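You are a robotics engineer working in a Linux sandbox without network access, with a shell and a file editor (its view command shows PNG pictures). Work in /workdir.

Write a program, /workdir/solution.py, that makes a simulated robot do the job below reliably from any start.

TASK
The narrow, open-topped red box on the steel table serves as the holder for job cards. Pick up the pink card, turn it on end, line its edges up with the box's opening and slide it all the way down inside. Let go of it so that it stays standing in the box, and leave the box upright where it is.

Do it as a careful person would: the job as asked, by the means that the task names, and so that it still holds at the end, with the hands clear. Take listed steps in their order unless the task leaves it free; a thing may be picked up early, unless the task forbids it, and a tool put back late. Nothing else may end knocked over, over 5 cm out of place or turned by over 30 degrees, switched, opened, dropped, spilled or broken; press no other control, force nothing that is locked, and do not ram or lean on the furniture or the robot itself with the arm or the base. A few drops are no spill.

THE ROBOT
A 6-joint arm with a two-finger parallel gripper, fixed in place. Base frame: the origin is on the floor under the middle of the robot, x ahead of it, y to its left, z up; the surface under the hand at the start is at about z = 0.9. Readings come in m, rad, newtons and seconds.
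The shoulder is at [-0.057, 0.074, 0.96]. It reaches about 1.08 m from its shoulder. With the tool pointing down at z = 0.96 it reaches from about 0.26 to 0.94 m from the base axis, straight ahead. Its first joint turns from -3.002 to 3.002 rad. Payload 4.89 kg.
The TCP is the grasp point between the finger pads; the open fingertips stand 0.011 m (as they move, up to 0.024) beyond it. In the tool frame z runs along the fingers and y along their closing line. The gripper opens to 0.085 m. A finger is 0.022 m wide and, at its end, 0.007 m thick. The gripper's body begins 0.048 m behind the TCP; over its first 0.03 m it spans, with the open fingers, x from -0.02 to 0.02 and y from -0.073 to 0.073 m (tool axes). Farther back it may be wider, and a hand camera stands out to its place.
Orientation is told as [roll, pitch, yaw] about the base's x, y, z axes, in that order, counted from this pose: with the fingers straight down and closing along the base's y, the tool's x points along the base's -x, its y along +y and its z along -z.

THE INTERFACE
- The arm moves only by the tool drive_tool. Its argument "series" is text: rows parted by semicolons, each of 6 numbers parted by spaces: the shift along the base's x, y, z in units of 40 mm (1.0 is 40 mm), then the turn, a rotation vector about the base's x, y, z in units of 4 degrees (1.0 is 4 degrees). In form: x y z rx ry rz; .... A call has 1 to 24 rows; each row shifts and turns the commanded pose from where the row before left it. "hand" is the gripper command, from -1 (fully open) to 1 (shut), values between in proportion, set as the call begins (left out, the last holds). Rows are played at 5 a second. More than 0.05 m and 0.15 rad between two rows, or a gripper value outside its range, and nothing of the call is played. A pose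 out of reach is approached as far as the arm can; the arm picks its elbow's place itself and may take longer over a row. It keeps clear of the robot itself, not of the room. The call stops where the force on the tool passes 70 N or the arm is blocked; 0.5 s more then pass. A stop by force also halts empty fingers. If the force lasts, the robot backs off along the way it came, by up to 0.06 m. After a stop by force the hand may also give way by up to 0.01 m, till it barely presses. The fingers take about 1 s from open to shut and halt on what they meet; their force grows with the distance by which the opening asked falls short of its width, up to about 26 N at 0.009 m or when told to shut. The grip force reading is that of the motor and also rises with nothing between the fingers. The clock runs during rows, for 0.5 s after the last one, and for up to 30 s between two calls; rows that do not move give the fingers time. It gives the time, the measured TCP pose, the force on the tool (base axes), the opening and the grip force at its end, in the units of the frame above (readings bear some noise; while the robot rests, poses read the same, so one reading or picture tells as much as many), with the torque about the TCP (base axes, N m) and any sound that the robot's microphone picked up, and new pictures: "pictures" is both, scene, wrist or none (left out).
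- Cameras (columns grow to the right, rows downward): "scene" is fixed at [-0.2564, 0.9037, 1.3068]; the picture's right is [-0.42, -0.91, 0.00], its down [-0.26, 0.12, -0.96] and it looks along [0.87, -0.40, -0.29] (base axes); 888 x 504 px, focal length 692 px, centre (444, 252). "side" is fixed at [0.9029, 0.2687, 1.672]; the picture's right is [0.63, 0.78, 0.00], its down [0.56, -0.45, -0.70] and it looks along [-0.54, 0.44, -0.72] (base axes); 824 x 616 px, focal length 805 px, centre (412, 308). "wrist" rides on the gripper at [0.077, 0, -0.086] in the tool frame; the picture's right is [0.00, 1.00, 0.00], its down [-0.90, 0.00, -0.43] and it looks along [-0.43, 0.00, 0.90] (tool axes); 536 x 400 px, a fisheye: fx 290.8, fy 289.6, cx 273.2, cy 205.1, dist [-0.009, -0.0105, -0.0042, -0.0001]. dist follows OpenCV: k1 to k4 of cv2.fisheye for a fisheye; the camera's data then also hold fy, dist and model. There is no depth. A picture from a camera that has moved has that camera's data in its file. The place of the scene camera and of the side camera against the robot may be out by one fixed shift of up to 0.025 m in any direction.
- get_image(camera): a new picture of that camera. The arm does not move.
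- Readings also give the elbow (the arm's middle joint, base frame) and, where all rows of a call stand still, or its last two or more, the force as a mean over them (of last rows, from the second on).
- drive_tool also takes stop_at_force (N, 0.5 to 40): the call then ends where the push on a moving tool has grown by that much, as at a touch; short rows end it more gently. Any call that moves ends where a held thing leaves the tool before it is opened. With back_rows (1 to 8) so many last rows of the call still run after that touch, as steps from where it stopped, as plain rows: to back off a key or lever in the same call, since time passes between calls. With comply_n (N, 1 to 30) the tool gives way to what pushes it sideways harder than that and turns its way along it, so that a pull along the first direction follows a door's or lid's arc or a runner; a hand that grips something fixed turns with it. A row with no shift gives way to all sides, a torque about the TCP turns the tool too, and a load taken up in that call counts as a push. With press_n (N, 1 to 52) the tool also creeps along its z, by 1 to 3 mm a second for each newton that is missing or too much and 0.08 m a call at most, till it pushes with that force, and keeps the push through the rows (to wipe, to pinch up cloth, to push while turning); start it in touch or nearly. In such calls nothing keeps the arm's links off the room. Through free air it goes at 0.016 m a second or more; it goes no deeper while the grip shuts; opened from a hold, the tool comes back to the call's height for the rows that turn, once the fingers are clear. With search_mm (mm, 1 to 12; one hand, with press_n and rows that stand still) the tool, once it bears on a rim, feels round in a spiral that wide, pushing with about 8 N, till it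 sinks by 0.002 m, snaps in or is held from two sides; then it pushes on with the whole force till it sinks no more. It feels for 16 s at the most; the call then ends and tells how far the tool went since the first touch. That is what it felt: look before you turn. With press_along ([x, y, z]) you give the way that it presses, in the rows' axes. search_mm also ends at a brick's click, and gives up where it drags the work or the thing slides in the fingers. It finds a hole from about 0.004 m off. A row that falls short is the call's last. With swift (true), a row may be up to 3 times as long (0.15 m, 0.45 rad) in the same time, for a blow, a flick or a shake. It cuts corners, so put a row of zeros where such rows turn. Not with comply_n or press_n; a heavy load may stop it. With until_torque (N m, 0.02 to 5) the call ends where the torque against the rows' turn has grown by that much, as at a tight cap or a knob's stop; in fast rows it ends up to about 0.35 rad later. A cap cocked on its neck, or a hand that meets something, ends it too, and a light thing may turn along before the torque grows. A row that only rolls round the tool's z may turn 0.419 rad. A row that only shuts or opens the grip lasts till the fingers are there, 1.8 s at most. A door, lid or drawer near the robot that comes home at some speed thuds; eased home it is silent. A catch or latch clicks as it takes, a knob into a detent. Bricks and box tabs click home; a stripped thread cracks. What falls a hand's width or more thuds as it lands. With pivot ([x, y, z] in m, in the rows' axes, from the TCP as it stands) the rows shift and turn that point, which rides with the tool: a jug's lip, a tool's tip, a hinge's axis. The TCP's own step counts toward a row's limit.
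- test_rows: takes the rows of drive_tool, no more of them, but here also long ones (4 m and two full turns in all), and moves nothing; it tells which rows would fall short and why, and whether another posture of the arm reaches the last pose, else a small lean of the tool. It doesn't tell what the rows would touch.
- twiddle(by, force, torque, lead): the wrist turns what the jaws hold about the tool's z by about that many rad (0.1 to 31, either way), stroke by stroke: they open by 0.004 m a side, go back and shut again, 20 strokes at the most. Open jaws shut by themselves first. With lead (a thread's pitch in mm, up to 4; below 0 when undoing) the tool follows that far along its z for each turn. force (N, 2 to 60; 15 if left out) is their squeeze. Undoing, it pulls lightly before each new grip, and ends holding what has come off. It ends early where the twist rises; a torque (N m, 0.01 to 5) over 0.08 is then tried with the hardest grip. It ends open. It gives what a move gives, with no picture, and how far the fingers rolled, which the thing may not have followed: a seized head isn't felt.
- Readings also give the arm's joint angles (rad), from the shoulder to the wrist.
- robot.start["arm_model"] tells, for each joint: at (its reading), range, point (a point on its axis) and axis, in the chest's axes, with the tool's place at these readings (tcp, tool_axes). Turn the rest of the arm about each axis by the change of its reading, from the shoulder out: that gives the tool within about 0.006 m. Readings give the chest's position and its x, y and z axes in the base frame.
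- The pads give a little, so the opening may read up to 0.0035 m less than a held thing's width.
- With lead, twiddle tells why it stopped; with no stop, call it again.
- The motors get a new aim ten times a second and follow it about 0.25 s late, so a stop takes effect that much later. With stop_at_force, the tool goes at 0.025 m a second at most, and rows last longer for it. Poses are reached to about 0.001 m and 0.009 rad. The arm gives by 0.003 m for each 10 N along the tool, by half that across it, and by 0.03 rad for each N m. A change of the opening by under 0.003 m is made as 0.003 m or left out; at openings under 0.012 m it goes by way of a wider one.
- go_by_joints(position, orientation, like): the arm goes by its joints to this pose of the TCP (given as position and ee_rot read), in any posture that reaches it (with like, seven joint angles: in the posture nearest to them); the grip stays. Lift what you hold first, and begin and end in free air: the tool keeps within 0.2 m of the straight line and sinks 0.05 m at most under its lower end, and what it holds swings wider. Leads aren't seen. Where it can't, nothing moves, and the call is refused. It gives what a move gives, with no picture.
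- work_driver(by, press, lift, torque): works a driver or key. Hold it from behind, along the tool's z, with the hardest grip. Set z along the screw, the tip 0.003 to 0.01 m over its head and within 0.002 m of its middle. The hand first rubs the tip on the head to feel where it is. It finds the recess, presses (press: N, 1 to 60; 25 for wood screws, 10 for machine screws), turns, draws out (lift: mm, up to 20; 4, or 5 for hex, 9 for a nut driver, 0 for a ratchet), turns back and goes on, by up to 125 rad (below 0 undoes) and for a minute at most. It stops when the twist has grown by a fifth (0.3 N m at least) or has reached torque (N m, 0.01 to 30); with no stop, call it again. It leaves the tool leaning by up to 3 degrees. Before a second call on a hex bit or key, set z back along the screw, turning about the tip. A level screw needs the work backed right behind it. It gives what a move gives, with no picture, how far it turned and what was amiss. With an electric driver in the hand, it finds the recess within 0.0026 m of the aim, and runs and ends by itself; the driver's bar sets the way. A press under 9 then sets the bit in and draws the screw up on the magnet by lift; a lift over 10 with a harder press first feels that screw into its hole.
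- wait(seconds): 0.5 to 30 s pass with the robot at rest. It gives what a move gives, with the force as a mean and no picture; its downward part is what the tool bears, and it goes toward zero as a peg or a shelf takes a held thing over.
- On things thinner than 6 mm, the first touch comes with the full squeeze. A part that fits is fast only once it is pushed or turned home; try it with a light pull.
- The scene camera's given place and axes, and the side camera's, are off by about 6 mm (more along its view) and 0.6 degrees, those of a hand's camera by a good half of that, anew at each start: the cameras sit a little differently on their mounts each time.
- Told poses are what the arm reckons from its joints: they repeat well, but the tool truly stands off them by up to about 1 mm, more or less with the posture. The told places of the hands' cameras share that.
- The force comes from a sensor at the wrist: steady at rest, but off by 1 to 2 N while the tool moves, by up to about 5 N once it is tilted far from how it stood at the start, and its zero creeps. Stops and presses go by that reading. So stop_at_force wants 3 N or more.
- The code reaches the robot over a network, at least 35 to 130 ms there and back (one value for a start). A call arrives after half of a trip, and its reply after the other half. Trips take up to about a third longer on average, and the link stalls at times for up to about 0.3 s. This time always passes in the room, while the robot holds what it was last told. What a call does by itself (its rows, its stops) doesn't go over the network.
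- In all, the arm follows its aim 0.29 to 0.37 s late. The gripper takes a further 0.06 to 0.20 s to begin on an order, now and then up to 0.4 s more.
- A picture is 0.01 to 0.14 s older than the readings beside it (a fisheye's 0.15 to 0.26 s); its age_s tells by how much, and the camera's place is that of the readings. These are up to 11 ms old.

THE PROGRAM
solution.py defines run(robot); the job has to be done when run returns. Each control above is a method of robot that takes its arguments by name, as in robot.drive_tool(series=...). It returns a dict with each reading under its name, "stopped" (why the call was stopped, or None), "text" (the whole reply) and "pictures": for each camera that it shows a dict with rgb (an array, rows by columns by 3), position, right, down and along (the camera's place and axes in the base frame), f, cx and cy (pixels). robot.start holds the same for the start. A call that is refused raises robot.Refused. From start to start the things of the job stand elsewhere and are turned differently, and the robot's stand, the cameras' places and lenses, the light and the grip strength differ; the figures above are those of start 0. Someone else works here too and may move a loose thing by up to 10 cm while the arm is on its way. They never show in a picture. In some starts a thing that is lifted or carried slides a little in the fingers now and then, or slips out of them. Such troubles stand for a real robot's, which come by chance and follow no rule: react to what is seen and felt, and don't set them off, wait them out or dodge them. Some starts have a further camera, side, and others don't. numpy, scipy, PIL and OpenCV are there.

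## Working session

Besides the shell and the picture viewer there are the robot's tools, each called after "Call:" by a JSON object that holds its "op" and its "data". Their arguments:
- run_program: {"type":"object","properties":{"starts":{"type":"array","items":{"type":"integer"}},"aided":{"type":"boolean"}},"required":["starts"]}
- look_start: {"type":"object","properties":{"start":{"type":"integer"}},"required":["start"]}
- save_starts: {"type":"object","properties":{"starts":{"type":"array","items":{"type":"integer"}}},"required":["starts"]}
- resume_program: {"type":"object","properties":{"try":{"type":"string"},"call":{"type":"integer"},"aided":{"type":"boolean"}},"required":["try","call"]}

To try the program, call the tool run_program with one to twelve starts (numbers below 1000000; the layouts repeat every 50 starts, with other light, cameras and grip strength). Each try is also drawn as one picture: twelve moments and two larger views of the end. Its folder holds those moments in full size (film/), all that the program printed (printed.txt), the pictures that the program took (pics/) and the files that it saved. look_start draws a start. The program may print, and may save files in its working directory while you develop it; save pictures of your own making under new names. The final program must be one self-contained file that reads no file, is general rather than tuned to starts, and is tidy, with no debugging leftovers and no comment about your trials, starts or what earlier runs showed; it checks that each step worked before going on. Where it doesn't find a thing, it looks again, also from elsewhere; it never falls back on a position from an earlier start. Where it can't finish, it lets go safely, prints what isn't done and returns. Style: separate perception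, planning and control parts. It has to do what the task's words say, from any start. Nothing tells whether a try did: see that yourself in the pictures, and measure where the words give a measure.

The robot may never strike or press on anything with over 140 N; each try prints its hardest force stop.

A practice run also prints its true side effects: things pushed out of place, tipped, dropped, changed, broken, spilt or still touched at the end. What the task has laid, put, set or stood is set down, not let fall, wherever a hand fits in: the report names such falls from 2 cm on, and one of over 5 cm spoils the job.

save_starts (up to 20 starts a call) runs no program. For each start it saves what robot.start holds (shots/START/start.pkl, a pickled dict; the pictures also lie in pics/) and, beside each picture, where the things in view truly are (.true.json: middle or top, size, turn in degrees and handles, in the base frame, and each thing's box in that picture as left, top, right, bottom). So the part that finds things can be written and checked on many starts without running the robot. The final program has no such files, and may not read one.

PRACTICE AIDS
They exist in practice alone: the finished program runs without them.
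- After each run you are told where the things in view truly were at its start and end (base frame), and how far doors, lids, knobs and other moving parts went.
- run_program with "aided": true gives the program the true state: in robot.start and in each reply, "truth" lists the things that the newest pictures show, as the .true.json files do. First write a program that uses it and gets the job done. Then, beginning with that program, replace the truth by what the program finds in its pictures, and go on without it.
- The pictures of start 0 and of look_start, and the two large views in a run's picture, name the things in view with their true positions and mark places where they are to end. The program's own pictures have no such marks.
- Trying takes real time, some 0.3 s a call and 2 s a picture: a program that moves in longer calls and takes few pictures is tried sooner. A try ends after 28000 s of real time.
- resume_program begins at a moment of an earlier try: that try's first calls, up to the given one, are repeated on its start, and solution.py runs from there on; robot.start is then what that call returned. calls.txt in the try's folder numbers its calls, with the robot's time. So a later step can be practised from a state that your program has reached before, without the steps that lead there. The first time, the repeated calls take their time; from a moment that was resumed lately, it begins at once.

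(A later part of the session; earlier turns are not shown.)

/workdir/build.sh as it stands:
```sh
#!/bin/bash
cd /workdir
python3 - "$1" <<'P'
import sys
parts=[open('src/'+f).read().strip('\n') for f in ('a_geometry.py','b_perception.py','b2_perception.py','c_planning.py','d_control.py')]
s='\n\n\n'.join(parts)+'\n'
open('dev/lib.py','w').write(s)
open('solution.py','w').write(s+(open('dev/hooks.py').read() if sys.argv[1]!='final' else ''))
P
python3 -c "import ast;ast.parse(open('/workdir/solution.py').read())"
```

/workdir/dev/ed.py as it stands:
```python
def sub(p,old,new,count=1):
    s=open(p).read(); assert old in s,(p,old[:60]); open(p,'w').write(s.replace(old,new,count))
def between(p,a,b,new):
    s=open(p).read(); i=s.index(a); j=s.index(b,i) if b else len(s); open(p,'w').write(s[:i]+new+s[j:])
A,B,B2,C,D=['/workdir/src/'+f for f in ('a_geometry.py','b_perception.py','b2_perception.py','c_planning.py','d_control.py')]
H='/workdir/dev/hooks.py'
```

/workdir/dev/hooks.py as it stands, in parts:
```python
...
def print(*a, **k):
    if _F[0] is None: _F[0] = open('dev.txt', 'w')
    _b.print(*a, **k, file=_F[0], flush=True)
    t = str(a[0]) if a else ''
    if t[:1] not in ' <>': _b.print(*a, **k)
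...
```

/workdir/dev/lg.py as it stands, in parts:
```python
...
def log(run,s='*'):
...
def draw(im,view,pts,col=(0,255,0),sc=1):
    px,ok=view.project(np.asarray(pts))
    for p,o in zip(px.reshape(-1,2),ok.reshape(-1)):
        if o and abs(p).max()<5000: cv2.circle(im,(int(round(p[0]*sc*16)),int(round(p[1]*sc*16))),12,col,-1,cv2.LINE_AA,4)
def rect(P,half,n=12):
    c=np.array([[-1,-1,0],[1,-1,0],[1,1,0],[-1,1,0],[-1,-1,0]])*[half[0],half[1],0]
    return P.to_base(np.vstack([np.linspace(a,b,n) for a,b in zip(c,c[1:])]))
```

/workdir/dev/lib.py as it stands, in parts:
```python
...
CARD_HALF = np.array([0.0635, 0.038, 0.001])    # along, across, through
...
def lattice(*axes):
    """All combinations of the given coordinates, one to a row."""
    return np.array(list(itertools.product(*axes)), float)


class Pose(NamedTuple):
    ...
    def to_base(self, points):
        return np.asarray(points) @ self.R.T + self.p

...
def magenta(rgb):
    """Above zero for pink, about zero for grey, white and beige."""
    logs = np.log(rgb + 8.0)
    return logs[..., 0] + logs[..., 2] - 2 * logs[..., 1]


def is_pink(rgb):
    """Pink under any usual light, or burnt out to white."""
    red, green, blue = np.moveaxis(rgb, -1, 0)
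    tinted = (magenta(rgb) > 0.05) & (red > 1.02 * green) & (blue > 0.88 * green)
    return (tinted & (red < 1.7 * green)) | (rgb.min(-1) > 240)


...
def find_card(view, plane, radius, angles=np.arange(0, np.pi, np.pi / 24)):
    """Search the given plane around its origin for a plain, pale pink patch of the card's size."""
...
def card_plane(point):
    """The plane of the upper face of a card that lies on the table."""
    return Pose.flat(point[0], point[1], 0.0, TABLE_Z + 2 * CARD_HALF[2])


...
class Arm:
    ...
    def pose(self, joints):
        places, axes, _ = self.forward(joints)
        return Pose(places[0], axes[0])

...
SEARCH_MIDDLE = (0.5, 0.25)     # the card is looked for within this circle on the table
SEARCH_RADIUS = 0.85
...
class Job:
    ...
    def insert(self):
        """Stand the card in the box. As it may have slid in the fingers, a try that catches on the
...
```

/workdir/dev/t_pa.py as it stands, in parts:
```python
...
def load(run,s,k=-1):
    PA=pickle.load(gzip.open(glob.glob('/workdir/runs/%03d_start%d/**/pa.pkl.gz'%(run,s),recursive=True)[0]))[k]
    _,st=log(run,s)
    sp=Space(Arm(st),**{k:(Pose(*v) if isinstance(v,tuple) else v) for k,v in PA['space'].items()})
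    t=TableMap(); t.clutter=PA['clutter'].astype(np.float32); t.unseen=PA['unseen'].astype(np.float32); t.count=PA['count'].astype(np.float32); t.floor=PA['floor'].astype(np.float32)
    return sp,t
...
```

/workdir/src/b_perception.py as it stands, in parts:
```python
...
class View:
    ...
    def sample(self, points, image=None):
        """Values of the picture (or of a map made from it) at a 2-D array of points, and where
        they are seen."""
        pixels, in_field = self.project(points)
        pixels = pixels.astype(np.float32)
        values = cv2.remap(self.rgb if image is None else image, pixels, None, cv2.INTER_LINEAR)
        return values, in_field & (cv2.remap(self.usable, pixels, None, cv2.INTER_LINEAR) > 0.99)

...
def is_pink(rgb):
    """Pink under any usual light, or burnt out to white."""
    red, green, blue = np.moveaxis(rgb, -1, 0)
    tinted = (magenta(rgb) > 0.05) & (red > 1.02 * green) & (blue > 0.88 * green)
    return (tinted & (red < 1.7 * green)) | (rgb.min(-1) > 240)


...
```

```bash
cd /workdir && cat > /tmp/colstats3.py <<'E'
import pickle,numpy as np
np.set_printoptions(precision=3,suppress=True,linewidth=200)
out=pickle.load(open('/tmp/colstats.pkl','rb'))
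def mag(c): l=np.log(c+8); return l[...,0]+l[...,2]-2*l[...,1]
def rb(c): l=np.log(c+8); return l[...,0]-l[...,2]
R=[]
for run,s,rows,med in out:
    r=[x for x in rows if x[0]=='wrist' and x[2].max()>110 and x[2][0]<1.7*x[2][1] and x[2][1]>1.3*x[3][1]]
    col=np.array([x[2] for x in r]); tab=np.array([x[3] for x in r])
    R.append([s,np.median(mag(col)),np.median(mag(tab)),np.median(mag(col)-mag(tab)),(mag(col)-mag(tab)).min(),np.median(rb(col)),np.median(rb(tab)),np.median(col[:,0]),np.median(col[:,1]),np.median(tab[:,1])])
R=np.array(R)
print('s magc magt dmag dmagmin rbc rbt R G tabG')
print(R.mean(0)); print(R.std(0))
print('corr mag',np.corrcoef(R[:,1],R[:,2])[0,1],'rb',np.corrcoef(R[:,5],R[:,6])[0,1])
for k in (0,0.5,0.75,1): print(k,(R[:,1]-k*R[:,2]).mean(),(R[:,1]-k*R[:,2]).std(),(R[:,1]-k*R[:,2]).min(),(R[:,5]-k*R[:,6]).mean(),(R[:,5]-k*R[:,6]).std())
print(R[np.argsort(R[:,1])[:12]])
print(R[np.argsort(R[:,3])[:8]])
E
python3 /tmp/colstats3.py; python3 - <<'E'
import json,glob,collections
c=collections.Counter()
for f in glob.glob('/workdir/shots/*/**/*.true.json',recursive=True):
    j=json.load(open(f))
    for t in (j if isinstance(j,list) else j.get('things',[])): c[(t['name'],tuple(round(x,2) for x in t.get('size',[])))]+=1
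print(c.most_common(60))
E
```

```text
s magc magt dmag dmagmin rbc rbt R G tabG
[196.586   0.167   0.067   0.104   0.066   0.09    0.018 219.602 191.728  91.398]
[108.586   0.042   0.025   0.044   0.045   0.047   0.074  14.319  15.167  15.778]
corr mag 0.19590048022800638 rb 0.7261352803005476
0 0.1673111449506946 0.041538836531072855 0.0775141716003418 0.09048702483786676 0.047351802002180574
0.5 0.13387560306635118 0.04098225850864136 0.03177356719970703 0.08131036632939388 0.03265215324373968
0.75 0.11715783212417946 0.042147865413349195 0.0016789436340332031 0.07672203707515746 0.03870516935346824
1 0.10044006118200775 0.04419555911610325 -0.028415679931640625 0.07213370782092102 0.05108794887767242
[[ 70.      0.078   0.063   0.031  -0.01    0.068   0.044 212.469 198.453 111.   ]
 [207.      0.083   0.025   0.062   0.037   0.044   0.033 217.677 203.839 110.   ]
 [210.      0.084   0.028   0.057   0.039   0.106   0.126 229.275 207.801 120.5  ]
 [303.      0.084   0.043   0.044  -0.001   0.044   0.027 244.344 228.077 136.5  ]
 [120.      0.086   0.03    0.064   0.025   0.045   0.018 222.337 205.172 125.5  ]
 [143.      0.088   0.015   0.074   0.06   -0.111  -0.134 195.482 197.874  95.   ]
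 [311.      0.089   0.054   0.035   0.013  -0.023  -0.125 218.344 210.141 121.   ]
 [330.      0.092   0.12   -0.038  -0.136   0.039  -0.007 254.795 237.448 128.   ]
 [122.      0.092   0.068   0.023   0.005   0.075   0.054 223.3   204.049 129.   ]
 [347.      0.095   0.029   0.07    0.053   0.032   0.046 225.867 210.473 137.5  ]
 [205.      0.104   0.078   0.028   0.009   0.074   0.045 205.814 187.453 103.   ]
 [223.      0.105   0.078   0.039   0.008   0.038  -0.026 222.32  206.18  110.   ]]
[[330.      0.092   0.12   -0.038  -0.136   0.039  -0.007 254.795 237.448 128.   ]
 [191.      0.11    0.094   0.02   -0.005   0.046  -0.016 236.441 219.    117.   ]
 [122.      0.092   0.068   0.023   0.005   0.075   0.054 223.3   204.049 129.   ]
 [205.      0.104   0.078   0.028   0.009   0.074   0.045 205.814 187.453 103.   ]
 [ 70.      0.078   0.063   0.031  -0.01    0.068   0.044 212.469 198.453 111.   ]
 [166.      0.128   0.099   0.033   0.01    0.02   -0.067 196.041 182.333 100.   ]
 [311.      0.089   0.054   0.035   0.013  -0.023  -0.125 218.344 210.141 121.   ]
 [ 79.      0.111   0.074   0.035   0.008   0.048   0.094 230.746 212.801 117.5  ]]
[(('job card', (0.13, 0.08, 0.0)), 150), (('tea box', (0.13, 0.06)), 132), (('type plate', (0.07, 0.04, 0.01)), 69), (('steel setting plate', (0.25, 0.31, 0.02)), 57), (('vernier caliper', (0.3, 0.1, 0.0)), 48), (('caliper slide', ()), 45), (('tea box', (0.14, 0.07, 0.08)), 33)]
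```

```bash
cd /workdir && python3 - <<'E'
import sys; sys.path.insert(0,'dev')
from ed import *
sub(B,'''    tinted = (magenta(rgb) > 0.05) & (red > 1.02 * green) & (blue > 0.88 * green)
    return (tinted & (red < 1.7 * green)) | (rgb.min(-1) > 240)''','''    tinted = (magenta(rgb) > 0.02) & (red > 0.9 * green) & (blue > 0.86 * green)
    return (tinted & (red < 1.7 * green) & (blue < 1.35 * green)) | (rgb.min(-1) > 230)''')
E
./build.sh dev
cat > dev/t_false.py <<'E'
import sys,os,time; sys.path.insert(0,'/workdir/dev')
from lg import *
import lib
cv2.setNumThreads(1)
part=int(sys.argv[1])
out=pickle.load(open('/tmp/colstats.pkl','rb'))
rng=np.random.default_rng(part)
n=fp=hit=miss=0; t0=time.time()
for run,s,_,_ in out[part::2]:
    L,st=log(run,s)
    idx=[i for i,e in enumerate(L) if e['truth'] is not None]
    pick=set(idx[:3])|set(rng.choice(idx,4))
    for i in sorted(pick):
        e=L[i]; t=e['T'].get('job card')
        f=find_card(e['view'],card_plane(SEARCH_MIDDLE),SEARCH_RADIUS); n+=1
        if f is not None:
            d=9 if t is None else np.linalg.norm(f.pose.p-np.array(t.get('centre',t.get('top'))))
            if d>(0.02 if e['cam']=='wrist' else 0.09): fp+=1; print('FP',run,s,e['n'],e['cam'],e['step'][-3:],np.round(f.pose.p,3),None if t is None else (t.get('centre'),t.get('tilt')),round(f.support,2),round(f.visible,2),round(f.scale,2),flush=True)
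            else: hit+=1
print(n,'hit',hit,'fp',fp,time.time()-t0)
E
(python3 dev/t_false.py 0 & python3 dev/t_false.py 1; wait)
```

```text
FP 54 349 161 wrist ['look_at_card', 'look_down', 'look'] [0.442 0.466 0.902] None 1.0 0.99 1.0
FP 53 346 90 wrist ['card_stands', 'inspect_box', 'look'] [0.665 0.328 0.902] ([0.572, 0.4, 0.966], 98) 0.83 1.0 1.08
FP 53 336 113 side ['stand_card', 'take_from_table', 'spot_things'] [0.414 0.436 0.902] None 0.99 1.0 1.02
FP 53 336 114 scene ['stand_card', 'take_from_table', 'spot_things'] [0.413 0.438 0.902] None 0.99 1.0 1.03
FP 51 321 2 wrist ['stand_card', 'take_from_table', 'spot_things'] [0.329 0.321 0.902] ([0.444, 0.564, 0.901], 0) 0.92 0.57 1.07
FP 51 320 2 wrist ['stand_card', 'take_from_table', 'spot_things'] [ 0.296 -0.052  0.902] ([0.515, 0.64, 0.901], 0) 0.84 0.7 1.07
FP 51 312 89 scene ['stand_card', 'take_from_table', 'spot_things'] [0.429 0.573 0.902] None 1.0 1.0 1.01
FP 50 302 87 wrist ['card_stands', 'inspect_box', 'look'] [0.566 1.005 0.902] ([0.55, 0.883, 0.966], 81) 0.84 1.0 1.03
FP 43 35 2 wrist ['stand_card', 'take_from_table', 'spot_things'] [0.344 1.061 0.902] ([0.7, 0.46, 0.901], 0) 0.91 0.59 0.97
FP 36 178 89 wrist ['card_stands', 'inspect_box', 'look'] [ 0.703 -0.019  0.902] None 0.95 0.41 0.97
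FP 36 178 96 side ['stand_card', 'take_from_table', 'spot_things'] [0.712 0.015 0.902] None 1.0 1.0 1.01
FP 43 35 108 wrist ['card_stands', 'inspect_box', 'look'] [0.594 0.549 0.902] ([0.459, 0.532, 0.966], 82) 0.82 1.0 1.01
FP 35 162 181 wrist ['card_stands', 'inspect_box', 'look'] [0.681 0.735 0.902] ([0.546, 0.717, 0.966], 96) 0.82 1.0 1.0
FP 31 122 104 wrist ['card_stands', 'inspect_box', 'look'] [0.723 0.444 0.902] ([0.677, 0.335, 0.965], 78) 0.82 1.0 1.08
FP 29 129 155 wrist ['card_stands', 'inspect_box', 'look'] [0.399 0.685 0.902] ([0.358, 0.61, 0.966], 83) 0.82 1.0 0.94
FP 21 56 2 wrist ['attempt', 'spot_things'] [-0.036  0.145  0.902] ([0.669, 0.093, 0.901], 0) 0.93 0.59 1.08
425 hit 317 fp 6 327.1965374946594
428 hit 324 fp 10 330.87066411972046
```

```bash
cd /workdir && cat > /tmp/fp.py <<'E'
import sys; sys.path.insert(0,'/workdir/dev')
from lg import *
face = lattice(np.linspace(-0.05, 0.05, 11), np.linspace(-0.028, 0.028, 7), [0.0])[None]
ims=[]
for run,s in ((51,321),(51,320),(43,35),(21,56)):
    L,st=log(run,s); e=L[0]
    f=find_card(e['view'],card_plane(SEARCH_MIDDLE),SEARCH_RADIUS)
    c,m=e['view'].sample(f.pose.to_base(face)); col=np.median(c[m],0); print(s,col,magenta(col),m.mean(),f[1:])
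    im=np.ascontiguousarray(e['pic']['rgb']); draw(im,e['view'],rect(f.pose,CARD_HALF)); ims.append(im)
cv2.imwrite('/tmp/fp.png',np.vstack([np.hstack(ims[:2]),np.hstack(ims[2:])])[...,::-1])
E
python3 /tmp/fp.py
```

```text
321 [61.5977 58.5977 60.4688] 0.071769714 0.6623376623376623 (np.float64(0.9230769230769231), np.float64(0.5652173913043478), 1.069016330152918)
320 [100.0703 103.4688 110.3662] 0.02907753 0.922077922077922 (np.float64(0.84375), np.float64(0.6956521739130435), 1.0749250377371735)
35 [137.4316 129.0293 127.6699] 0.049541473 0.7792207792207793 (np.float64(0.9074074074074074), np.float64(0.5869565217391305), 0.9687021859642718)
56 [72.1465 75.4219 82.6094] 0.04259205 0.8311688311688312 (np.float64(0.9259259259259259), np.float64(0.5869565217391305), 1.0757170125513087)
```

View /tmp/fp.png

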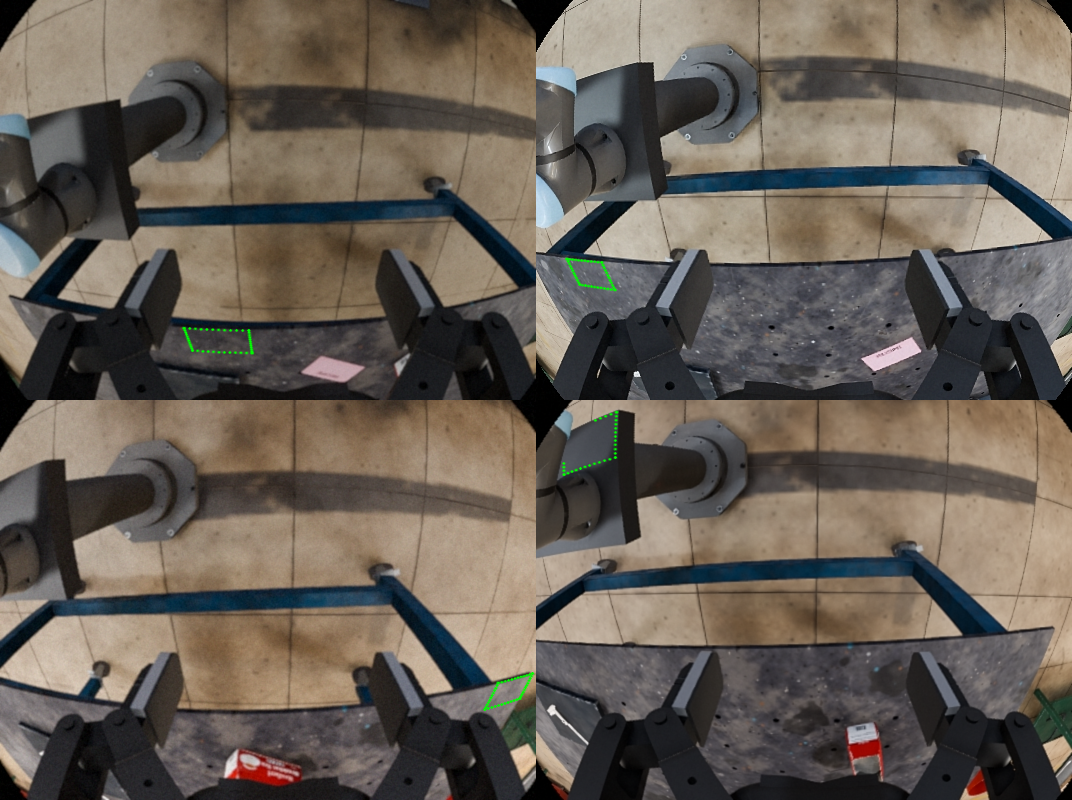

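```bash
cd /workdir && cat > /tmp/colstats4.py <<'E'
import pickle,numpy as np,cv2
out=pickle.load(open('/tmp/colstats.pkl','rb'))
def mag(c): l=np.log(c+8); return l[...,0]+l[...,2]-2*l[...,1]
im=np.full((600,1060,3),255,np.uint8)
def P(g,m): return (int(g*4+20),int(500-m*1100))
for g in range(0,256,25): cv2.line(im,P(g,-0.08),P(g,0.45),(230,230,230)); cv2.putText(im,str(g),P(g,-0.07),0,0.4,(0,0,0))
for m in np.arange(0,0.45,0.05): cv2.line(im,P(0,m),P(255,m),(230,230,230)); cv2.putText(im,'%.2f'%m,P(0,m),0,0.4,(0,0,0))
for run,s,rows,med in out:
    for cam,n,col,tab in rows:
        cv2.circle(im,P(col[1],mag(col)),2,(200,0,200) if cam=='wrist' else (0,120,255),-1)
        cv2.circle(im,P(tab[1],mag(tab)),1,(90,90,90),-1)
cv2.imwrite('/tmp/cs.png',im)
E
python3 /tmp/colstats4.py
```

```text
(no output)
```

View /tmp/cs.png

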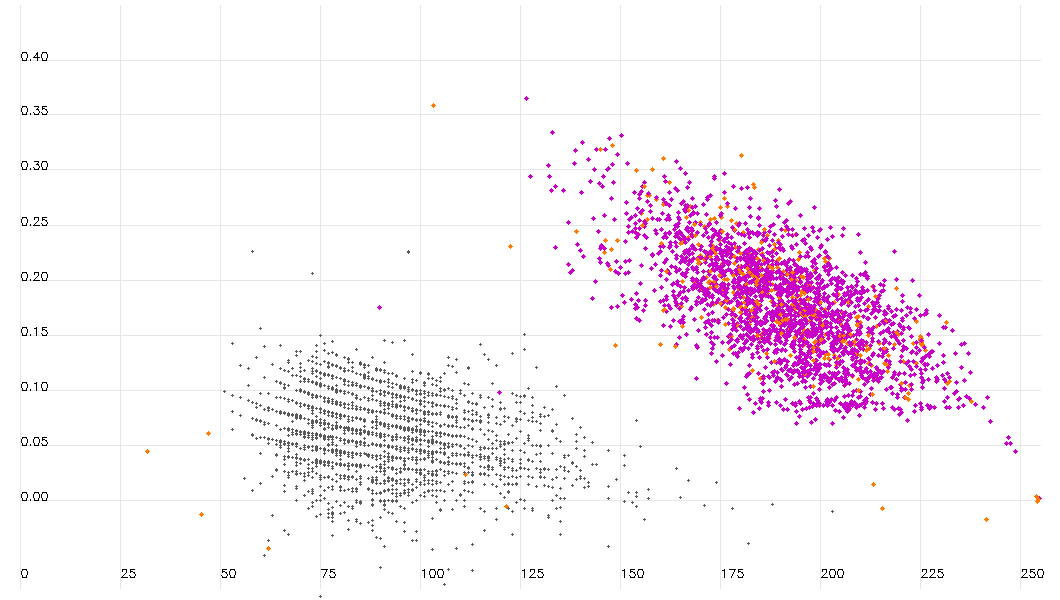

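```bash
cd /workdir && python3 - <<'E'
import sys; sys.path.insert(0,'dev')
from ed import *
between(B,'def is_pink(rgb):','def paleness','''def is_pink(rgb):
    """Pink under any usual light, or burnt out to white. The brighter, the fainter is its tint."""
    red, green, blue = np.moveaxis(rgb, -1, 0)
    tinted = magenta(rgb) > np.maximum(0.34 - 0.002 * green, 0.01)
    hue = (0.9 * green < red) & (red < 1.7 * green) & (0.88 * green < blue) & (blue < 1.4 * green)
    return (tinted & hue) | (rgb.min(-1) > 230)


''')
E
./build.sh dev
sed -i "s/if d>(0.02/if t is not None and not t.get('tilt') and d>(0.02/" dev/t_false.py
(python3 dev/t_false.py 0 & python3 dev/t_false.py 1; wait)
```

```text
FP 53 340 2 wrist ['stand_card', 'take_from_table', 'spot_things'] [0.671 0.497 0.902] ([0.69, 0.526, 0.901], 0) 0.82 0.43 0.9
FP 52 330 36 wrist ['take_from_table', 'measure_box', 'look'] [1.198 0.009 0.902] ([0.45, 0.573, 0.901], 0) 0.81 0.57 1.13
FP 50 92 2 wrist ['stand_card', 'take_from_table', 'spot_things'] [0.457 0.475 0.902] ([0.435, 0.478, 0.901], 0) 1.0 0.55 1.08
FP 43 35 40 wrist ['take_from_table', 'measure_box', 'look'] [0.67  0.482 0.902] ([0.7, 0.46, 0.901], 0) 0.8 0.55 0.95
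425 hit 329 fp 0 361.2844936847687
428 hit 339 fp 4 363.77210450172424
```

```bash
cd /workdir && cat src/c_planning.py
```

```text
# ======================================================================================
# Planning
# ======================================================================================

SLIDE_OPENING = 0.056
APPROACH_OPENING = 0.018    # narrow, so that a finger can't pass under the table's top
REGRASP_OPENING = 0.028
RELEASE_OPENING = 0.045
SLANTS = np.radians([32, 42, 52, 62])
PRESS_OFFSET = 0.02         # the fingertips press this far in from the card's middle
MIDDLE_INSIDE = 0.016       # the overhanging card's middle stays this far on the table
RUN_UP = 0.045              # the card is drawn straight out to the edge over this length
GRIP_DEPTH = 0.0125         # the TCP lies this far from the card's end
GRIP_LIFT = 0.0015          # the jaws meet this far above the lying card's middle
HOVER = 0.06                # the fingertips wait this far over the card
TRAVEL_MARGIN = 0.035
BLOCKED_WAY = 60.0          # a slide that costs more than this would push something aside
JOINT_WEIGHTS = np.array([1.5, 1.5, 1.2, 1.0, 1.0, 0.5])
LOW_THINGS = 0.03           # the arm's links keep this much more above the table


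class Arm:
    """Kinematics of the six joints, with the elbow up and the wrist unflipped."""

    def __init__(self, start):
        model = start["arm_model"]
        moving = [k for k, axis in enumerate(model["axis"]) if np.any(axis)]
        point, axis = np.array(model["point"])[moving], np.array(model["axis"])[moving]
        self.moving = moving
        self.limits = np.array(model["range"])[moving]
        self.base = np.array(start["chest position"]) + point[0]
        self.upper = np.linalg.norm(np.cross(point[2] - point[1], axis[1]))
        self.fore = np.linalg.norm(np.cross(point[3] - point[2], axis[1]))
        self.upper_aside, self.fore_aside, self.wrist_aside = (point[[1, 2, 4]] - point[0]) @ axis[1]
        self.wrist = (point[4] - point[5]) @ axis[4]
        self.hand = (np.array(model["tcp"]) - point[4]) @ axis[5]

    def forward(self, joints):
        """For rows of joint angles: TCP places, tool axes, and links as (from, to, radius)."""
        q = np.atleast_2d(joints).T[..., None]
        ahead = np.cos(q[0]) * [1, 0, 0] + np.sin(q[0]) * [0, 1, 0]
        left = np.cross(UP, ahead)
        elbow = self.base + self.upper * (np.sin(q[1]) * ahead + np.cos(q[1]) * UP)
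        cuff = elbow + self.fore * (np.sin(q[1] + q[2]) * ahead + np.cos(q[1] + q[2]) * UP)
        pitch = q[1] + q[2] - q[3]
        link = np.cos(pitch) * ahead - np.sin(pitch) * UP
        knee = cuff + self.wrist_aside * left
        z = np.cos(q[4]) * left + np.sin(q[4]) * np.cross(left, link)
        x = -np.cos(q[5]) * link - np.sin(q[5]) * np.cross(z, link)
        base = np.broadcast_to(self.base, ahead.shape)
        links = [(base - 0.2 * UP, base + 0.02 * UP, 0.08),
                 (base, base + (self.upper_aside + 0.02) * left, 0.065),
                 (base + self.upper_aside * left, elbow + self.upper_aside * left, 0.06),
                 (elbow + self.fore_aside * left, cuff + self.fore_aside * left, 0.045),
                 (cuff - 0.02 * left, cuff + 0.03 * left, 0.045),
                 (knee - 0.03 * link, knee + self.wrist * link, 0.05)]
        return knee + self.wrist * link + self.hand * z, np.stack([x, np.cross(z, x), z], -1), links

    def pose(self, joints):
        places, axes, _ = self.forward(joints)
        return Pose(places[0], axes[0])

    def solve(self, pose):
        """Joint angles for a pose, away from the joints' ends and the singularities, or None."""
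        x, _, z = pose.R.T
        wrist = pose.p - self.hand * z - self.base
        radius = np.hypot(*wrist[:2])
        if radius < 2 * self.wrist_aside:
            return None
        q0 = np.arctan2(wrist[1], wrist[0]) - np.arcsin(self.wrist_aside / radius)
        ahead, left, _ = turn(UP, q0).T
        q4 = np.arccos(np.clip(z @ left, -1, 1))
        pitch = np.arctan2(-z @ ahead, -z[2])
        link = np.cos(pitch) * ahead - np.sin(pitch) * UP
        q5 = np.arctan2(np.cross(x, link) @ z, -link @ x)
        cuff = wrist - self.wrist * link
        out, up = cuff @ ahead, cuff[2]
        bend = (out ** 2 + up ** 2 - self.upper ** 2 - self.fore ** 2) / (2 * self.upper * self.fore)
        q2 = np.arccos(np.clip(bend, -1, 1))
        q1 = np.arctan2(out, up) - np.arctan2(self.fore * np.sin(q2), self.upper + self.fore * bend)
        q3 = wrap(q1 + q2 - pitch - self.limits[3].mean()) + self.limits[3].mean()
        joints = np.array([q0, q1, q2, q3, q4, q5])
        return joints if self.leeway(joints) > 0 else None

    def leeway(self, joints):
        """How far joint angles lie from the joints' ends, the singularities and the postures in
        which the arm meets itself or the robot's body."""
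        q0, q1, q2, q3, q4, _ = joints.T
        ends = (np.ptp(self.limits, axis=1) / 2 - np.abs(joints - self.limits.mean(1))).min(-1)
        backmost = np.interp(q0, [0.2, 0.4], [-0.5, -0.23])
        folded = np.interp(q3, [-0.2, 0.0, 0.15, 0.38, 0.53, 0.63], [1.7, 1.9, 2.2, 2.55, 2.7, 2.76])
        return np.min([ends - 0.06, q0 + 1.86, q1 - backmost, q2 - 0.22, q4 - 0.3, folded - q4], 0)

    def solve_path(self, poses):
        """Joint angles for poses that the arm can follow without a jump, or None."""
        path = []
        for pose in poses:
            joints = self.solve(pose)
            if joints is None or (path and np.abs(joints - path[-1]).max() > 2.0):
                return None
            path.append(joints)


def hand_spheres(opening):
    """The hand, its camera and the last link as rows of (x, y, z, radius) in the tool frame."""
    tip = fingertip_reach(opening)
    finger = [(x, opening / 2 + 0.004, tip - 0.005, 0.005) for x in (-0.007, 0.007)]
    finger += [(0, opening / 2 + 0.006, tip - 0.02, 0.012),
               (0, opening / 2 + 0.012, tip - 0.045, 0.02),
               (0, 0.03 + 0.3 * opening, -0.052, 0.02)]
    body = [(0, 0, -0.085, 0.04), (0, 0, -0.12, 0.042), (0, 0, -0.16, 0.045), (0, 0, -0.2, 0.045),
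            (0, 0, -0.26, 0.05), (0.083, 0, -0.099, 0.023), (0.055, 0, -0.115, 0.015),
            (-0.047, 0, -0.082, 0.022)]
    return np.vstack([finger, np.array(finger) * [1, -1, 1, 1], body])


def segment_distance(points, start, end):
    """Distances from points (n, k, 3) to the segments (n, 3)."""
    span, offset = (end - start)[:, None], points - start[:, None]
    share = np.clip((offset * span).sum(-1) / (span ** 2).sum(-1), 0, 1)
    return np.linalg.norm(offset - share[..., None] * span, axis=-1)


class Space(NamedTuple):
    """The arm among the known things. 'grip' is the held card's pose in the tool frame, 'card'
    that of the free card; what is None isn't there or isn't known yet. Tall things may stand on
    the table farther in than 'free_depth'."""
    arm: Arm
    opening: float
    edge: Pose = None
    box: Pose = None
    card: Pose = None
    grip: Pose = None
    free_depth: float = 0.5

    def depth(self, points):
        """How far in over the table the points lie; without an edge, from the robot's front."""
        return (self.edge or Pose.flat(0.15, 0.0, 0.0)).to_local(points)[..., 0]

    def widened(self):
        """This space with the table taken as free to a little beyond the card and the box."""
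        depths = [self.depth(thing.p) + 0.11 for thing in (self.box, self.card) if thing]
        return self._replace(free_depth=max([self.free_depth, *depths]))

    def table_distance(self, points):
        above = points[..., 2] - TABLE_Z
        if self.edge is None:
            return above
        outside = -self.depth(points)
        corner = np.hypot(np.maximum(above, 0), np.maximum(outside, 0))
        return corner + np.minimum(np.maximum(above, outside), 0)

    def rooms(self, joints, table=True):
        """For rows of joint angles: the room to the things around, and to the robot itself."""
        places, axes, links = self.arm.forward(joints)
        spheres = hand_spheres(self.opening)
        if self.grip is not None:
            face = lattice(np.linspace(-1, 1, 5), [-1, 0, 1], [0]) * CARD_HALF
            spheres = np.vstack([spheres, np.column_stack([self.grip.to_base(face),
                                                           np.full(len(face), 0.003)])])
        points = np.einsum("nij,kj->nki", axes, spheres[:, :3]) + places[:, None]
        radii = spheres[:, 3]
        own = np.min([(segment_distance(points, start, end) - radii).min(1) - radius
                      for start, end, radius in links[:-1]], 0)
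        stand = block_distance(points, Pose(self.arm.base - 0.6 * UP, np.eye(3)), [0.2, 0.2, 0.45])
        for start, end, radius in links[3:]:
            shares = np.linspace(0, 1, 5)[:, None]
            points = np.hstack([points, start[:, None] + shares * (end - start)[:, None]])
            radii = np.append(radii, np.full(5, radius))
        room = self.table_distance(points) if table else np.ones(points.shape[:2])
        room[:, len(spheres):] -= LOW_THINGS
        room = np.minimum(room, self.free_depth + TRAVEL_MARGIN - self.depth(points))
        if self.box is not None:
            room = np.minimum(room, box_distance(points, self.box))
        if self.card is not None:
            room = np.minimum(room, block_distance(points, self.card, CARD_HALF))
        return (room - radii).min(1), np.minimum(own - 0.016, stand.min(1) - 0.05)

    def clearance(self, joints, table=True):
        """The room to the things around; -1 where the arm meets itself."""
        around, own = self.rooms(joints, table)
        return np.where(own > 0, around, -1.0)

    def follow(self, poses, margin, table=True):
        """Joint angles for the poses if all are in reach and clear by the margin, else None."""
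        path = self.arm.solve_path(poses)
        return path if path is not None and self.clearance(path, table).min() >= margin else None


def joint_distance(a, b):
    return np.linalg.norm((a - b) * JOINT_WEIGHTS, axis=-1)


def subdivide(waypoints, step=0.1):
    pieces = [np.linspace(a, b, int(np.abs(b - a).sum() / step) + 2)[1:]
              for a, b in zip(waypoints, waypoints[1:])]
    return np.vstack(pieces)


def exposure(space, joints):
    """For rows of joint angles, a cost for holding the card high, or near or off the table's edge."""
    if space.grip is None:
        return np.zeros(len(joints))
    places, axes, _ = space.arm.forward(joints)
    middles = places + axes @ space.grip.p
    return 30 * np.maximum(0.15 - space.depth(middles), 0) + 8 * (middles[:, 2] - TABLE_Z)


def plan_route(space, start, goal):
    """A clear joint path from start to goal, or None. The straight one is bent, by a few sine waves
    to each joint, until it keeps its margins, which may be smaller near a tight start or goal."""
    share, orders = np.linspace(0, 1, 60)[:, None], np.arange(1, 7)
    straight, waves = start + share * (goal - start), np.sin(np.pi * share * orders)
    length = max(joint_distance(start, goal), 0.3)
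    tension = 2.2 * np.outer(orders, JOINT_WEIGHTS).ravel() / np.sqrt(length)

    def rooms(joints):
        return np.column_stack([*space.rooms(joints), 0.1 * space.arm.leeway(joints)])

    ends = np.array([start, goal])
    least = rooms(ends) - 0.006

    def lack(joints):
        near_ends = least + 0.05 * joint_distance(joints[:, None], ends)[..., None]
        return np.minimum(near_ends.min(1), [TRAVEL_MARGIN, 0.0, 0.0]) - rooms(joints)

    def faults(joints, stiffness):
        return np.column_stack([stiffness * np.maximum(lack(joints) + 0.004, 0),
                                0.15 * exposure(space, joints)])

    def residuals(bends, stiffness):
        return np.append(faults(straight + waves @ bends.reshape(-1, 6), stiffness), tension * bends)

    def slopes(bends, stiffness):
        probes = straight + waves @ bends.reshape(-1, 6) + 1e-3 * np.eye(7, 6, -1)[:, None]
        values = faults(probes.reshape(-1, 6), stiffness).reshape(7, len(share), -1)
        rows = np.einsum("jnf,nk->nfkj", (values[1:] - values[0]) / 1e-3, waves)
        return np.vstack([rows.reshape(-1, len(bends)), np.diag(tension)])

    if space.grip is None and lack(straight).max() <= 0:
        return straight
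    unfold = np.pi / 2 - ends[:, 4].mean()
    for bow in ([0, -0.3, 0, 0, 0.5 * unfold, 0], np.zeros(6), [0, -0.6, 0.2, 0, unfold, 0]):
        bends = np.append(bow, np.zeros(len(tension) - 6))
        for stiffness in (40, 300):
            bends = optimize.least_squares(residuals, bends, slopes, args=(stiffness,), ftol=1e-3,
                                           max_nfev=25).x
        path = straight + waves @ bends.reshape(-1, 6)
        if lack(subdivide(path)).max() <= 0:
            return path
    return None


def plan_look(space, mount, start, lines, target, distance, facing=None, lift=0.0):
    """Joint angles that aim the wrist camera at the target along one of the sight lines, the first
    preferred, and lie close to the start. The target shows an angle 'lift' above the picture's
    middle; the picture's top may be asked to face a direction."""
    options, to_tool = [], mount.inverse()
    rolls = [turn(UP, roll) @ turn([1, 0, 0], np.pi - lift) for roll in np.arange(24) * np.pi / 12]
    for rank, line in enumerate(lines):
        lean = Rotation.align_vectors([line], [-UP])[0].as_matrix()
        for axes in lean @ rolls:
            joints = space.arm.solve(Pose(target - distance * line, axes) @ to_tool)
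            if joints is not None:
                askew = 0.0 if facing is None else 1.0 + axes[:, 1] @ facing
                options.append((joint_distance(joints, start) + strain(joints)
                                + 2 * rank / len(lines) + 8 * askew, *joints))
    if not options:
        return []
    costs, joints = np.array(options)[:, 0], np.array(options)[:, 1:]
    joints = joints[np.argsort(costs + exposure(space, joints))]
    return joints[space.clearance(joints) >= TRAVEL_MARGIN]


def sight_lines(*tilts):
    """Directions that lean from straight down by each of the tilts, all the way round."""
    return [turn(UP, azimuth) @ [np.sin(tilt), 0.0, -np.cos(tilt)] for tilt in tilts
            for azimuth in (np.arange(0, 2 * np.pi, np.pi / 6) if tilt else [0.0])]


def strain(joints):
    """A cost that grows as the elbow straightens or the wrist nears a singularity."""
    joints = np.atleast_2d(joints)
    return (4 * np.maximum(0.7 - joints[:, 2], 0)
            + 4 * np.maximum(np.abs(joints[:, 4] - np.pi / 2) - 0.9, 0)).max()


def grip_for(slant, depth=GRIP_DEPTH):
    """The card's pose in the tool frame when its end is gripped with the fingers slanting across
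    it. Its x points to the free end; with that end down, the hand's camera is below the hand."""
    along = np.array([np.sin(slant), 0.0, np.cos(slant)])
    across = np.array([np.cos(slant), 0.0, -np.sin(slant)])
    return Pose((CARD_HALF[0] - depth) * along - 0.008 * across,
< truncated lines 295-321 >
...HT / 2), (last, aside, FLOOR_HEIGHT)]
        options += [(cost + 80 * abs(shift), side, signed, shift, stages)
                    for signed in {heading, -heading}]
    options.sort(key=lambda option: option[0])
    holding = space._replace(box=box, card=None, grip=None, opening=0.0)
    opened = holding._replace(opening=RELEASE_OPENING)
    best, to_tool = {}, grip.inverse()
    for (cost, side, heading, shift, stages), end in itertools.product(options, (0, np.pi)):
        if end in best and cost >= best[end].cost:
            continue
        cards = [card_in_box(box, end + heading, side, lean, (shift, aside), height)
                 for lean, aside, height in stages]
        poses = [card @ to_tool for card in cards]
        joints = holding.follow(poses, 0.005)
        back = poses[-1].shifted(-0.05 * poses[-1].R[:, 2])
        retreat = [back, back.shifted(0.04 * UP - 0.03 * unit((back.p - space.arm.base) * [1, 1, 0]))]
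        if joints is None or opened.follow([poses[-1], *retreat], 0.0) is None:
            continue
        wrist = poses[-1].p - space.arm.hand * poses[-1].R[:, 2]
        cost += strain(joints) + 5 * max(space.depth(wrist) - space.depth(box.p), 0.0)
        if end not in best or cost < best[end].cost:
            best[end] = Insertion(cost, poses, retreat, cards[-1], joints)
    return list(best.values())


def viewpoints(arm, insertion):
    """Joint angles on the way to the opening; from the first, the hand's camera sees the whole box."""
    hover = insertion.poses[0]
    backwards = hover.R[:, 2] / hover.R[2, 2] * [1, 1, 0]
    solved = (arm.solve(hover.shifted(distance * backwards)) for distance in (0.075, 0.04, 0.0))
    return [joints for joints in solved if joints is not None]


def insertion_cost(insertion, start):
    return insertion.cost + 0.6 * joint_distance(start, insertion.joints[0])


class Pick(NamedTuple):
    cost: float
    card: Pose          # lying over the edge, its x pointing in over the table
    slant: float
    side: int


def gripped_pose(card, side, grip):
    """The tool pose that holds the lying card with this grip, coming from one side or the other."""
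    face = Pose(card.p + GRIP_LIFT * UP, card.R @ np.diag([1.0, side, side]))
    return face @ grip.inverse()


def edge_waypoints(edge, tool):
    """From a gripping pose at the edge: the pose before it, the one above that, and the lift."""
    before = tool.shifted(-0.055 * edge.R[:, 0])
    return before, before.shifted(0.07 * UP), tool.shifted(0.075 * UP)


def grasp_joints(space, card, side, grip):
    """The joint path that takes the overhanging card in this way; None if it can't be done."""
    tool = gripped_pose(card, side, grip)
    before, above, lifted = edge_waypoints(space.edge, tool)
    joints = space._replace(opening=APPROACH_OPENING, card=None, grip=None).follow(
        [above, before, tool, lifted], 0.006)
    if joints is None or space._replace(card=None, grip=grip).clearance(joints, False).min() < 0.015:
        return None
    return joints


def plan_picks(space, shunned):
    """Places at the edge and grips that suit both the taking and the box. Those near the shunned
    places cost more."""
    edge, here = space.edge, space.edge.to_local(space.card.p)[1]
    picks = []
    for slant in SLANTS:
        grip = grip_for(slant)
        insertions = plan_insertions(space, space.box, grip)
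        for side, approach, shift in itertools.product(
                (1, -1), np.radians([26, 30, 34, 38, 42, 46]), np.arange(-0.9, 0.901, 0.01)):
            skew = slant - approach
            if not insertions or abs(skew) > 0.4:
                continue
            target = edge @ Pose.flat(MIDDLE_INSIDE, here + shift, side * skew, CARD_HALF[2])
            leeway = [target @ Pose.flat(0.0, 0.012 * k, 0.04 * k) for k in (0, -1, 1)]
            paths = (grasp_joints(space, pose, side, grip) for pose in leeway)
            paths = list(itertools.takewhile(lambda path: path is not None, paths))
            if len(paths) == len(leeway):
                cost = (min(insertion_cost(insertion, paths[0][-1]) for insertion in insertions)
                        + strain(paths[0]) + 2 * abs(shift) + 2 * abs(skew) + abs(slant - 0.7))
                cost += sum(3.0 for place in shunned if np.linalg.norm(place - target.p) < 0.07)
                picks.append(Pick(cost, target, slant, side))
    return picks


def plan_regrasp(space, card):
    """For a card that is propped on the box: a grip on a free end, and the tool's poses before
    taking it, at it and lifted; or None. A card that stands inside is drawn out along its length."""
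    opened, options = space._replace(opening=REGRASP_OPENING, card=None), []
    lift = (RIM_HEIGHT + 0.03) * (card.R[:, 0] / card.R[2, 0] if stands_in(space.box, card) else UP)
    for slant, depth, x, y in itertools.product(SLANTS, (GRIP_DEPTH, 0.003), (1, -1), (1, -1)):
        grip = grip_for(slant, depth)
        tool = Pose(card.p, card.R * [x, y, x * y]) @ grip.inverse()
        poses = [tool.shifted(-0.055 * tool.R[:, 2]), tool, tool.shifted(lift)]
        joints = opened.follow(poses, 0.002)
        for insertion in [] if joints is None else plan_insertions(space, space.box, grip):
            options.append((insertion_cost(insertion, joints[-1]) + strain(joints) - 100 * depth,
                            (grip, poses)))
    return min(options, key=lambda option: option[0])[1] if options else None


class Slide(NamedTuple):
    hold: Pose          # the pressing tool in the card's frame
    cards: list         # the poses that the card is taken through


def pressing_pose(offset, yaw, tilt=0.0):
    """The tool, in the card's frame, with its fingertips on the card's face."""
    axes = turn(UP, yaw) @ turn([0, 1, 0], tilt) @ TOOL_DOWN
    tips = np.array([offset, 0.0, CARD_HALF[2] + 0.011 * abs(np.sin(tilt))])
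    return Pose(tips - fingertip_reach(SLIDE_OPENING) * axes[:, 2], axes)


def sweep(poses, shift=0.02, angle=0.25):
    """The poses with more put in between, at most a shift and an angle apart."""
    dense = [poses[0]]
    for a, b in zip(poses, poses[1:]):
        count = int(max(np.linalg.norm(b.p - a.p) / shift, np.linalg.norm(a.turn_to(b)) / angle)) + 1
        dense += [a.towards(b, k / count) for k in range(1, count + 1)]
    return dense


def spots_of(cards):
    """Rows of (x, y, yaw) for poses of the lying card."""
    return np.array([[*card.p[:2], card.yaw] for card in cards])


def footprints(spots):
    """For each spot, points all over the card and a margin round it."""
    face = lattice(np.linspace(-1, 1, 9), np.linspace(-1, 1, 6), [0]) * (CARD_HALF + 0.008)
    turns = Rotation.from_rotvec(spots * UP).as_matrix()
    return np.einsum("nij,kj->nki", turns, face) + (spots * [1, 1, 0] + TABLE_Z * UP)[:, None]


class SlideWays:
    """The cheapest ways to slide the card from where it lies, searched on a grid of spots."""
    STEP = np.array([0.02, 0.02, np.pi / 12])

    def __init__(self, space, table):
        self.space, self.table, self.origin = space, table, spots_of([space.card])
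        self.least_room = min(0.008, self._box_room(self.origin)[0] - 0.002)
        cells = np.mgrid[-55:56, -55:56, :12].reshape(3, -1).T
        spots = self.origin + cells * self.STEP
        depth = space.depth(spots)
        wanted = ((depth > min(0.04, space.depth(space.card.p) - 0.001))
                  & (depth < space.free_depth - 0.09)
                  & (self._radius(spots) < max(0.9, self._radius(self.origin)[0] + 0.03)))
        self.spots, self.cells = spots[wanted], spatial.cKDTree(cells[wanted], boxsize=[0, 0, 12])
        first, second = self.cells.query_pairs(1.8, output_type="ndarray").T
        tolls = self._tolls(self.spots)
        costs = self._costs(self.spots[second] - self.spots[first], (tolls[first] + tolls[second]) / 2)
        self.totals, self.parents = csgraph.dijkstra(
            sparse.csr_matrix((costs, (first, second)), (len(tolls), len(tolls))), directed=False,
            indices=self._nearest(self.origin[0]), return_predecessors=True)

    def _nearest(self, spot):
        return self.cells.query((spot - self.origin[0]) / self.STEP)[1]

    def _radius(self, spots):
        return np.linalg.norm(spots[:, :2] - self.space.arm.base[:2], axis=1)

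    def _box_room(self, spots):
        return block_distance(footprints(spots), self.space.box, BOX_HALF + UP).min(1)

    def _clutter(self, spots):
        points = footprints(spots)
        return (self.table.clutter_at(points) * (self.space.depth(points) > 0.03)).mean(1)

    def _tolls(self, spots):
        """What a metre costs at each spot: more on other things, with the card or the hand near the
        box, near the edge, and at the limits of the arm's reach."""
        middles, radius = spots * [1, 1, 0] + TABLE_Z * UP, self._radius(spots)
        room = self._box_room(spots)
        lacks = [5 * (0.018 - room), 1000 * (room < self.least_room),
                 0.088 - box_distance(middles, self.space.box), 0.055 - self.space.depth(middles),
                 radius - 0.84, 0.3 - radius]
        return 3 + 200 * self._clutter(spots) + 1000 * np.maximum(lacks, 0).sum(0)

    @staticmethod
    def _costs(steps, tolls):
        """Turning on the spot costs more than turning on the way: the fingertips slip more easily."""
        length, angle = np.hypot(steps[:, 0], steps[:, 1]), np.abs(wrap(steps[:, 2], np.pi))
        return tolls * np.hypot(length, 0.08 * angle) + 0.8 * np.maximum(angle - 10 * length, 0)

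    def _leg_cost(self, first, last):
        spots = np.linspace(first, last, int(2 * np.linalg.norm((last - first) / self.STEP)) + 2)
        tolls = self._tolls(spots)
        return self._costs(np.diff(spots, axis=0), (tolls[1:] + tolls[:-1]) / 2).sum()

    def _last_leg(self, target):
        """The spots at the start and end of the last leg. A card that is nearly there goes straight."""
        card = self.space.card.nearest_twin(target)
        close = np.linalg.norm(card.p - target.p) < 0.05 and card.R[:, 0] @ target.R[:, 0] > 0.95
        spots = spots_of([card if close else target.shifted(RUN_UP * self.space.edge.R[:, 0]), target])
        return np.unwrap(spots, axis=0)

    def cost_to(self, target):
        """Infinite if the card wouldn't lie on bare table there."""
        leg = self._last_leg(target)
        if self._clutter(leg)[1] > 0.1:
            return np.inf
        return self.totals[self._nearest(leg[0])] + self._leg_cost(*leg)

    def way_to(self, target):
        """The card's poses from where it lies to the target, with as few corners as pay."""
        leg = self._last_leg(target)
        chain = [self._nearest(leg[0])]
        while self.parents[chain[-1]] >= 0:
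            chain.append(self.parents[chain[-1]])
        spots = np.unwrap([leg[0], *self.spots[chain]], axis=0, period=np.pi)[::-1]
        spent = np.cumsum([0, *map(self._leg_cost, spots, spots[1:])])
        corners = [0]
        while corners[-1] < len(spots) - 1:
            at = corners[-1]
            corners.append(next(k for k in range(len(spots) - 1, at, -1)
                                if self._leg_cost(spots[at], spots[k]) < spent[k] - spent[at] + 0.25))
        return [Pose.flat(*spot, target.p[2]) for spot in spots[corners]] + [target]


def can_drag(space, cards, hold):
    """Whether the arm can keep this hold through the poses, with its fingertips over the table."""
    tools = [pose @ hold for pose in sweep(cards, 0.03)]
    tips = lattice([-0.011, 0.011], [-0.035, 0.035], [fingertip_reach(SLIDE_OPENING)])
    if min(space.depth(tool.to_base(tips)).min() for tool in tools) < 0.003:
        return False
    bare = space._replace(opening=SLIDE_OPENING, grip=None)
    ends = [pose.shifted(HOVER * UP) for pose in (tools[0], tools[-1])]
    path = bare.arm.solve_path([ends[0], *tools, ends[1]])
    return path is not None and bare._replace(card=None).clearance(path, False).min() >= 0.008


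def view_is_blocked(space, card, tool):
    """Whether the box hides some of the lying card from the hand's camera."""
    points = card.to_base(lattice([-1, 0, 1], [-1, 0, 1], [0]) * CARD_HALF)
    return hidden_by_box(tool.to_base(CAMERA_PLACE), space.box, points).any()


def usable_holds(space, card, holds, stalls):
    """The holds that can be taken on the card, those with a clear view of it first. After each slide
    that stalled, another one leads."""
    holds = [hold for hold in holds if can_drag(space, [card], hold)]
    holds.sort(key=lambda hold: view_is_blocked(space, card, card @ hold))
    first = stalls % max(len(holds), 1)
    return holds[first:] + holds[:first]


def plan_slide(space, cards, holds, stalls):
    """The slide through the poses with one of the holds, or None."""
    for hold in usable_holds(space, cards[0], holds, stalls):
        if can_drag(space, cards, hold):
            return Slide(hold, sweep(cards, 0.25, np.pi))
    return None


def turned_holds(offsets, tilts):
    return [pressing_pose(offset, yaw, tilt)
            for offset, tilt, yaw in lattice(offsets, tilts, np.arange(12) * np.pi / 6)]


def plan_fetch(space, cards, stalls):
    """A slide along the beginning of a way, with the hand turned and leaning as need be; or None."""
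    holds = turned_holds([0.0, 0.025, -0.025], [0.0, 0.3, -0.3, 0.55, -0.55, 0.75, -0.75])
    steps = sweep(cards[:-1], 0.07, 0.7)
    return plan_slide(space, steps[:4], holds, stalls) or plan_slide(space, steps[:2], holds, stalls)


def plan_approach(space, table, shunned, stalls):
    """The pick and the slide to it that cost least together. Where no one hold will do for the whole
    way, the slide goes only part of it and there is no pick yet."""
    square = [pressing_pose(PRESS_OFFSET, quarter * np.pi / 2) for quarter in (0, 2, 1, 3)]
    askew = turned_holds([PRESS_OFFSET], [0.0, 0.3, -0.3])
    manners = [(0.0, square, True), (0.6, square, False), (1.2, askew, True), (1.5, askew, False)]
    ways, options = SlideWays(space, table), []
    for pick in plan_picks(space, shunned):
        cost = ways.cost_to(pick.card)
        if cost < BLOCKED_WAY:
            options += [(pick.cost + cost + extra, pick, *manner) for extra, *manner in manners]
    for _, pick, holds, whole in sorted(options, key=lambda option: option[0])[:900]:
        cards = ways.way_to(pick.card)
        holds = [hold for hold in holds if can_drag(space, cards[-2:], hold)]
        if holds and whole and (slide := plan_slide(space, cards, holds, stalls)):
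            return pick, slide
        if holds and not whole and (slide := plan_fetch(space, cards, stalls)):
            return None, slide
    return None, None


def blind_spot(space, table, slide):
    """The first place that the card would pass over and that hasn't been looked at, or None."""
    points = footprints(spots_of(sweep(slide.cards))).reshape(-1, 3)
    return next(iter(points[table.unseen_at(points) & (space.depth(points) > 0.03)]), None)
```

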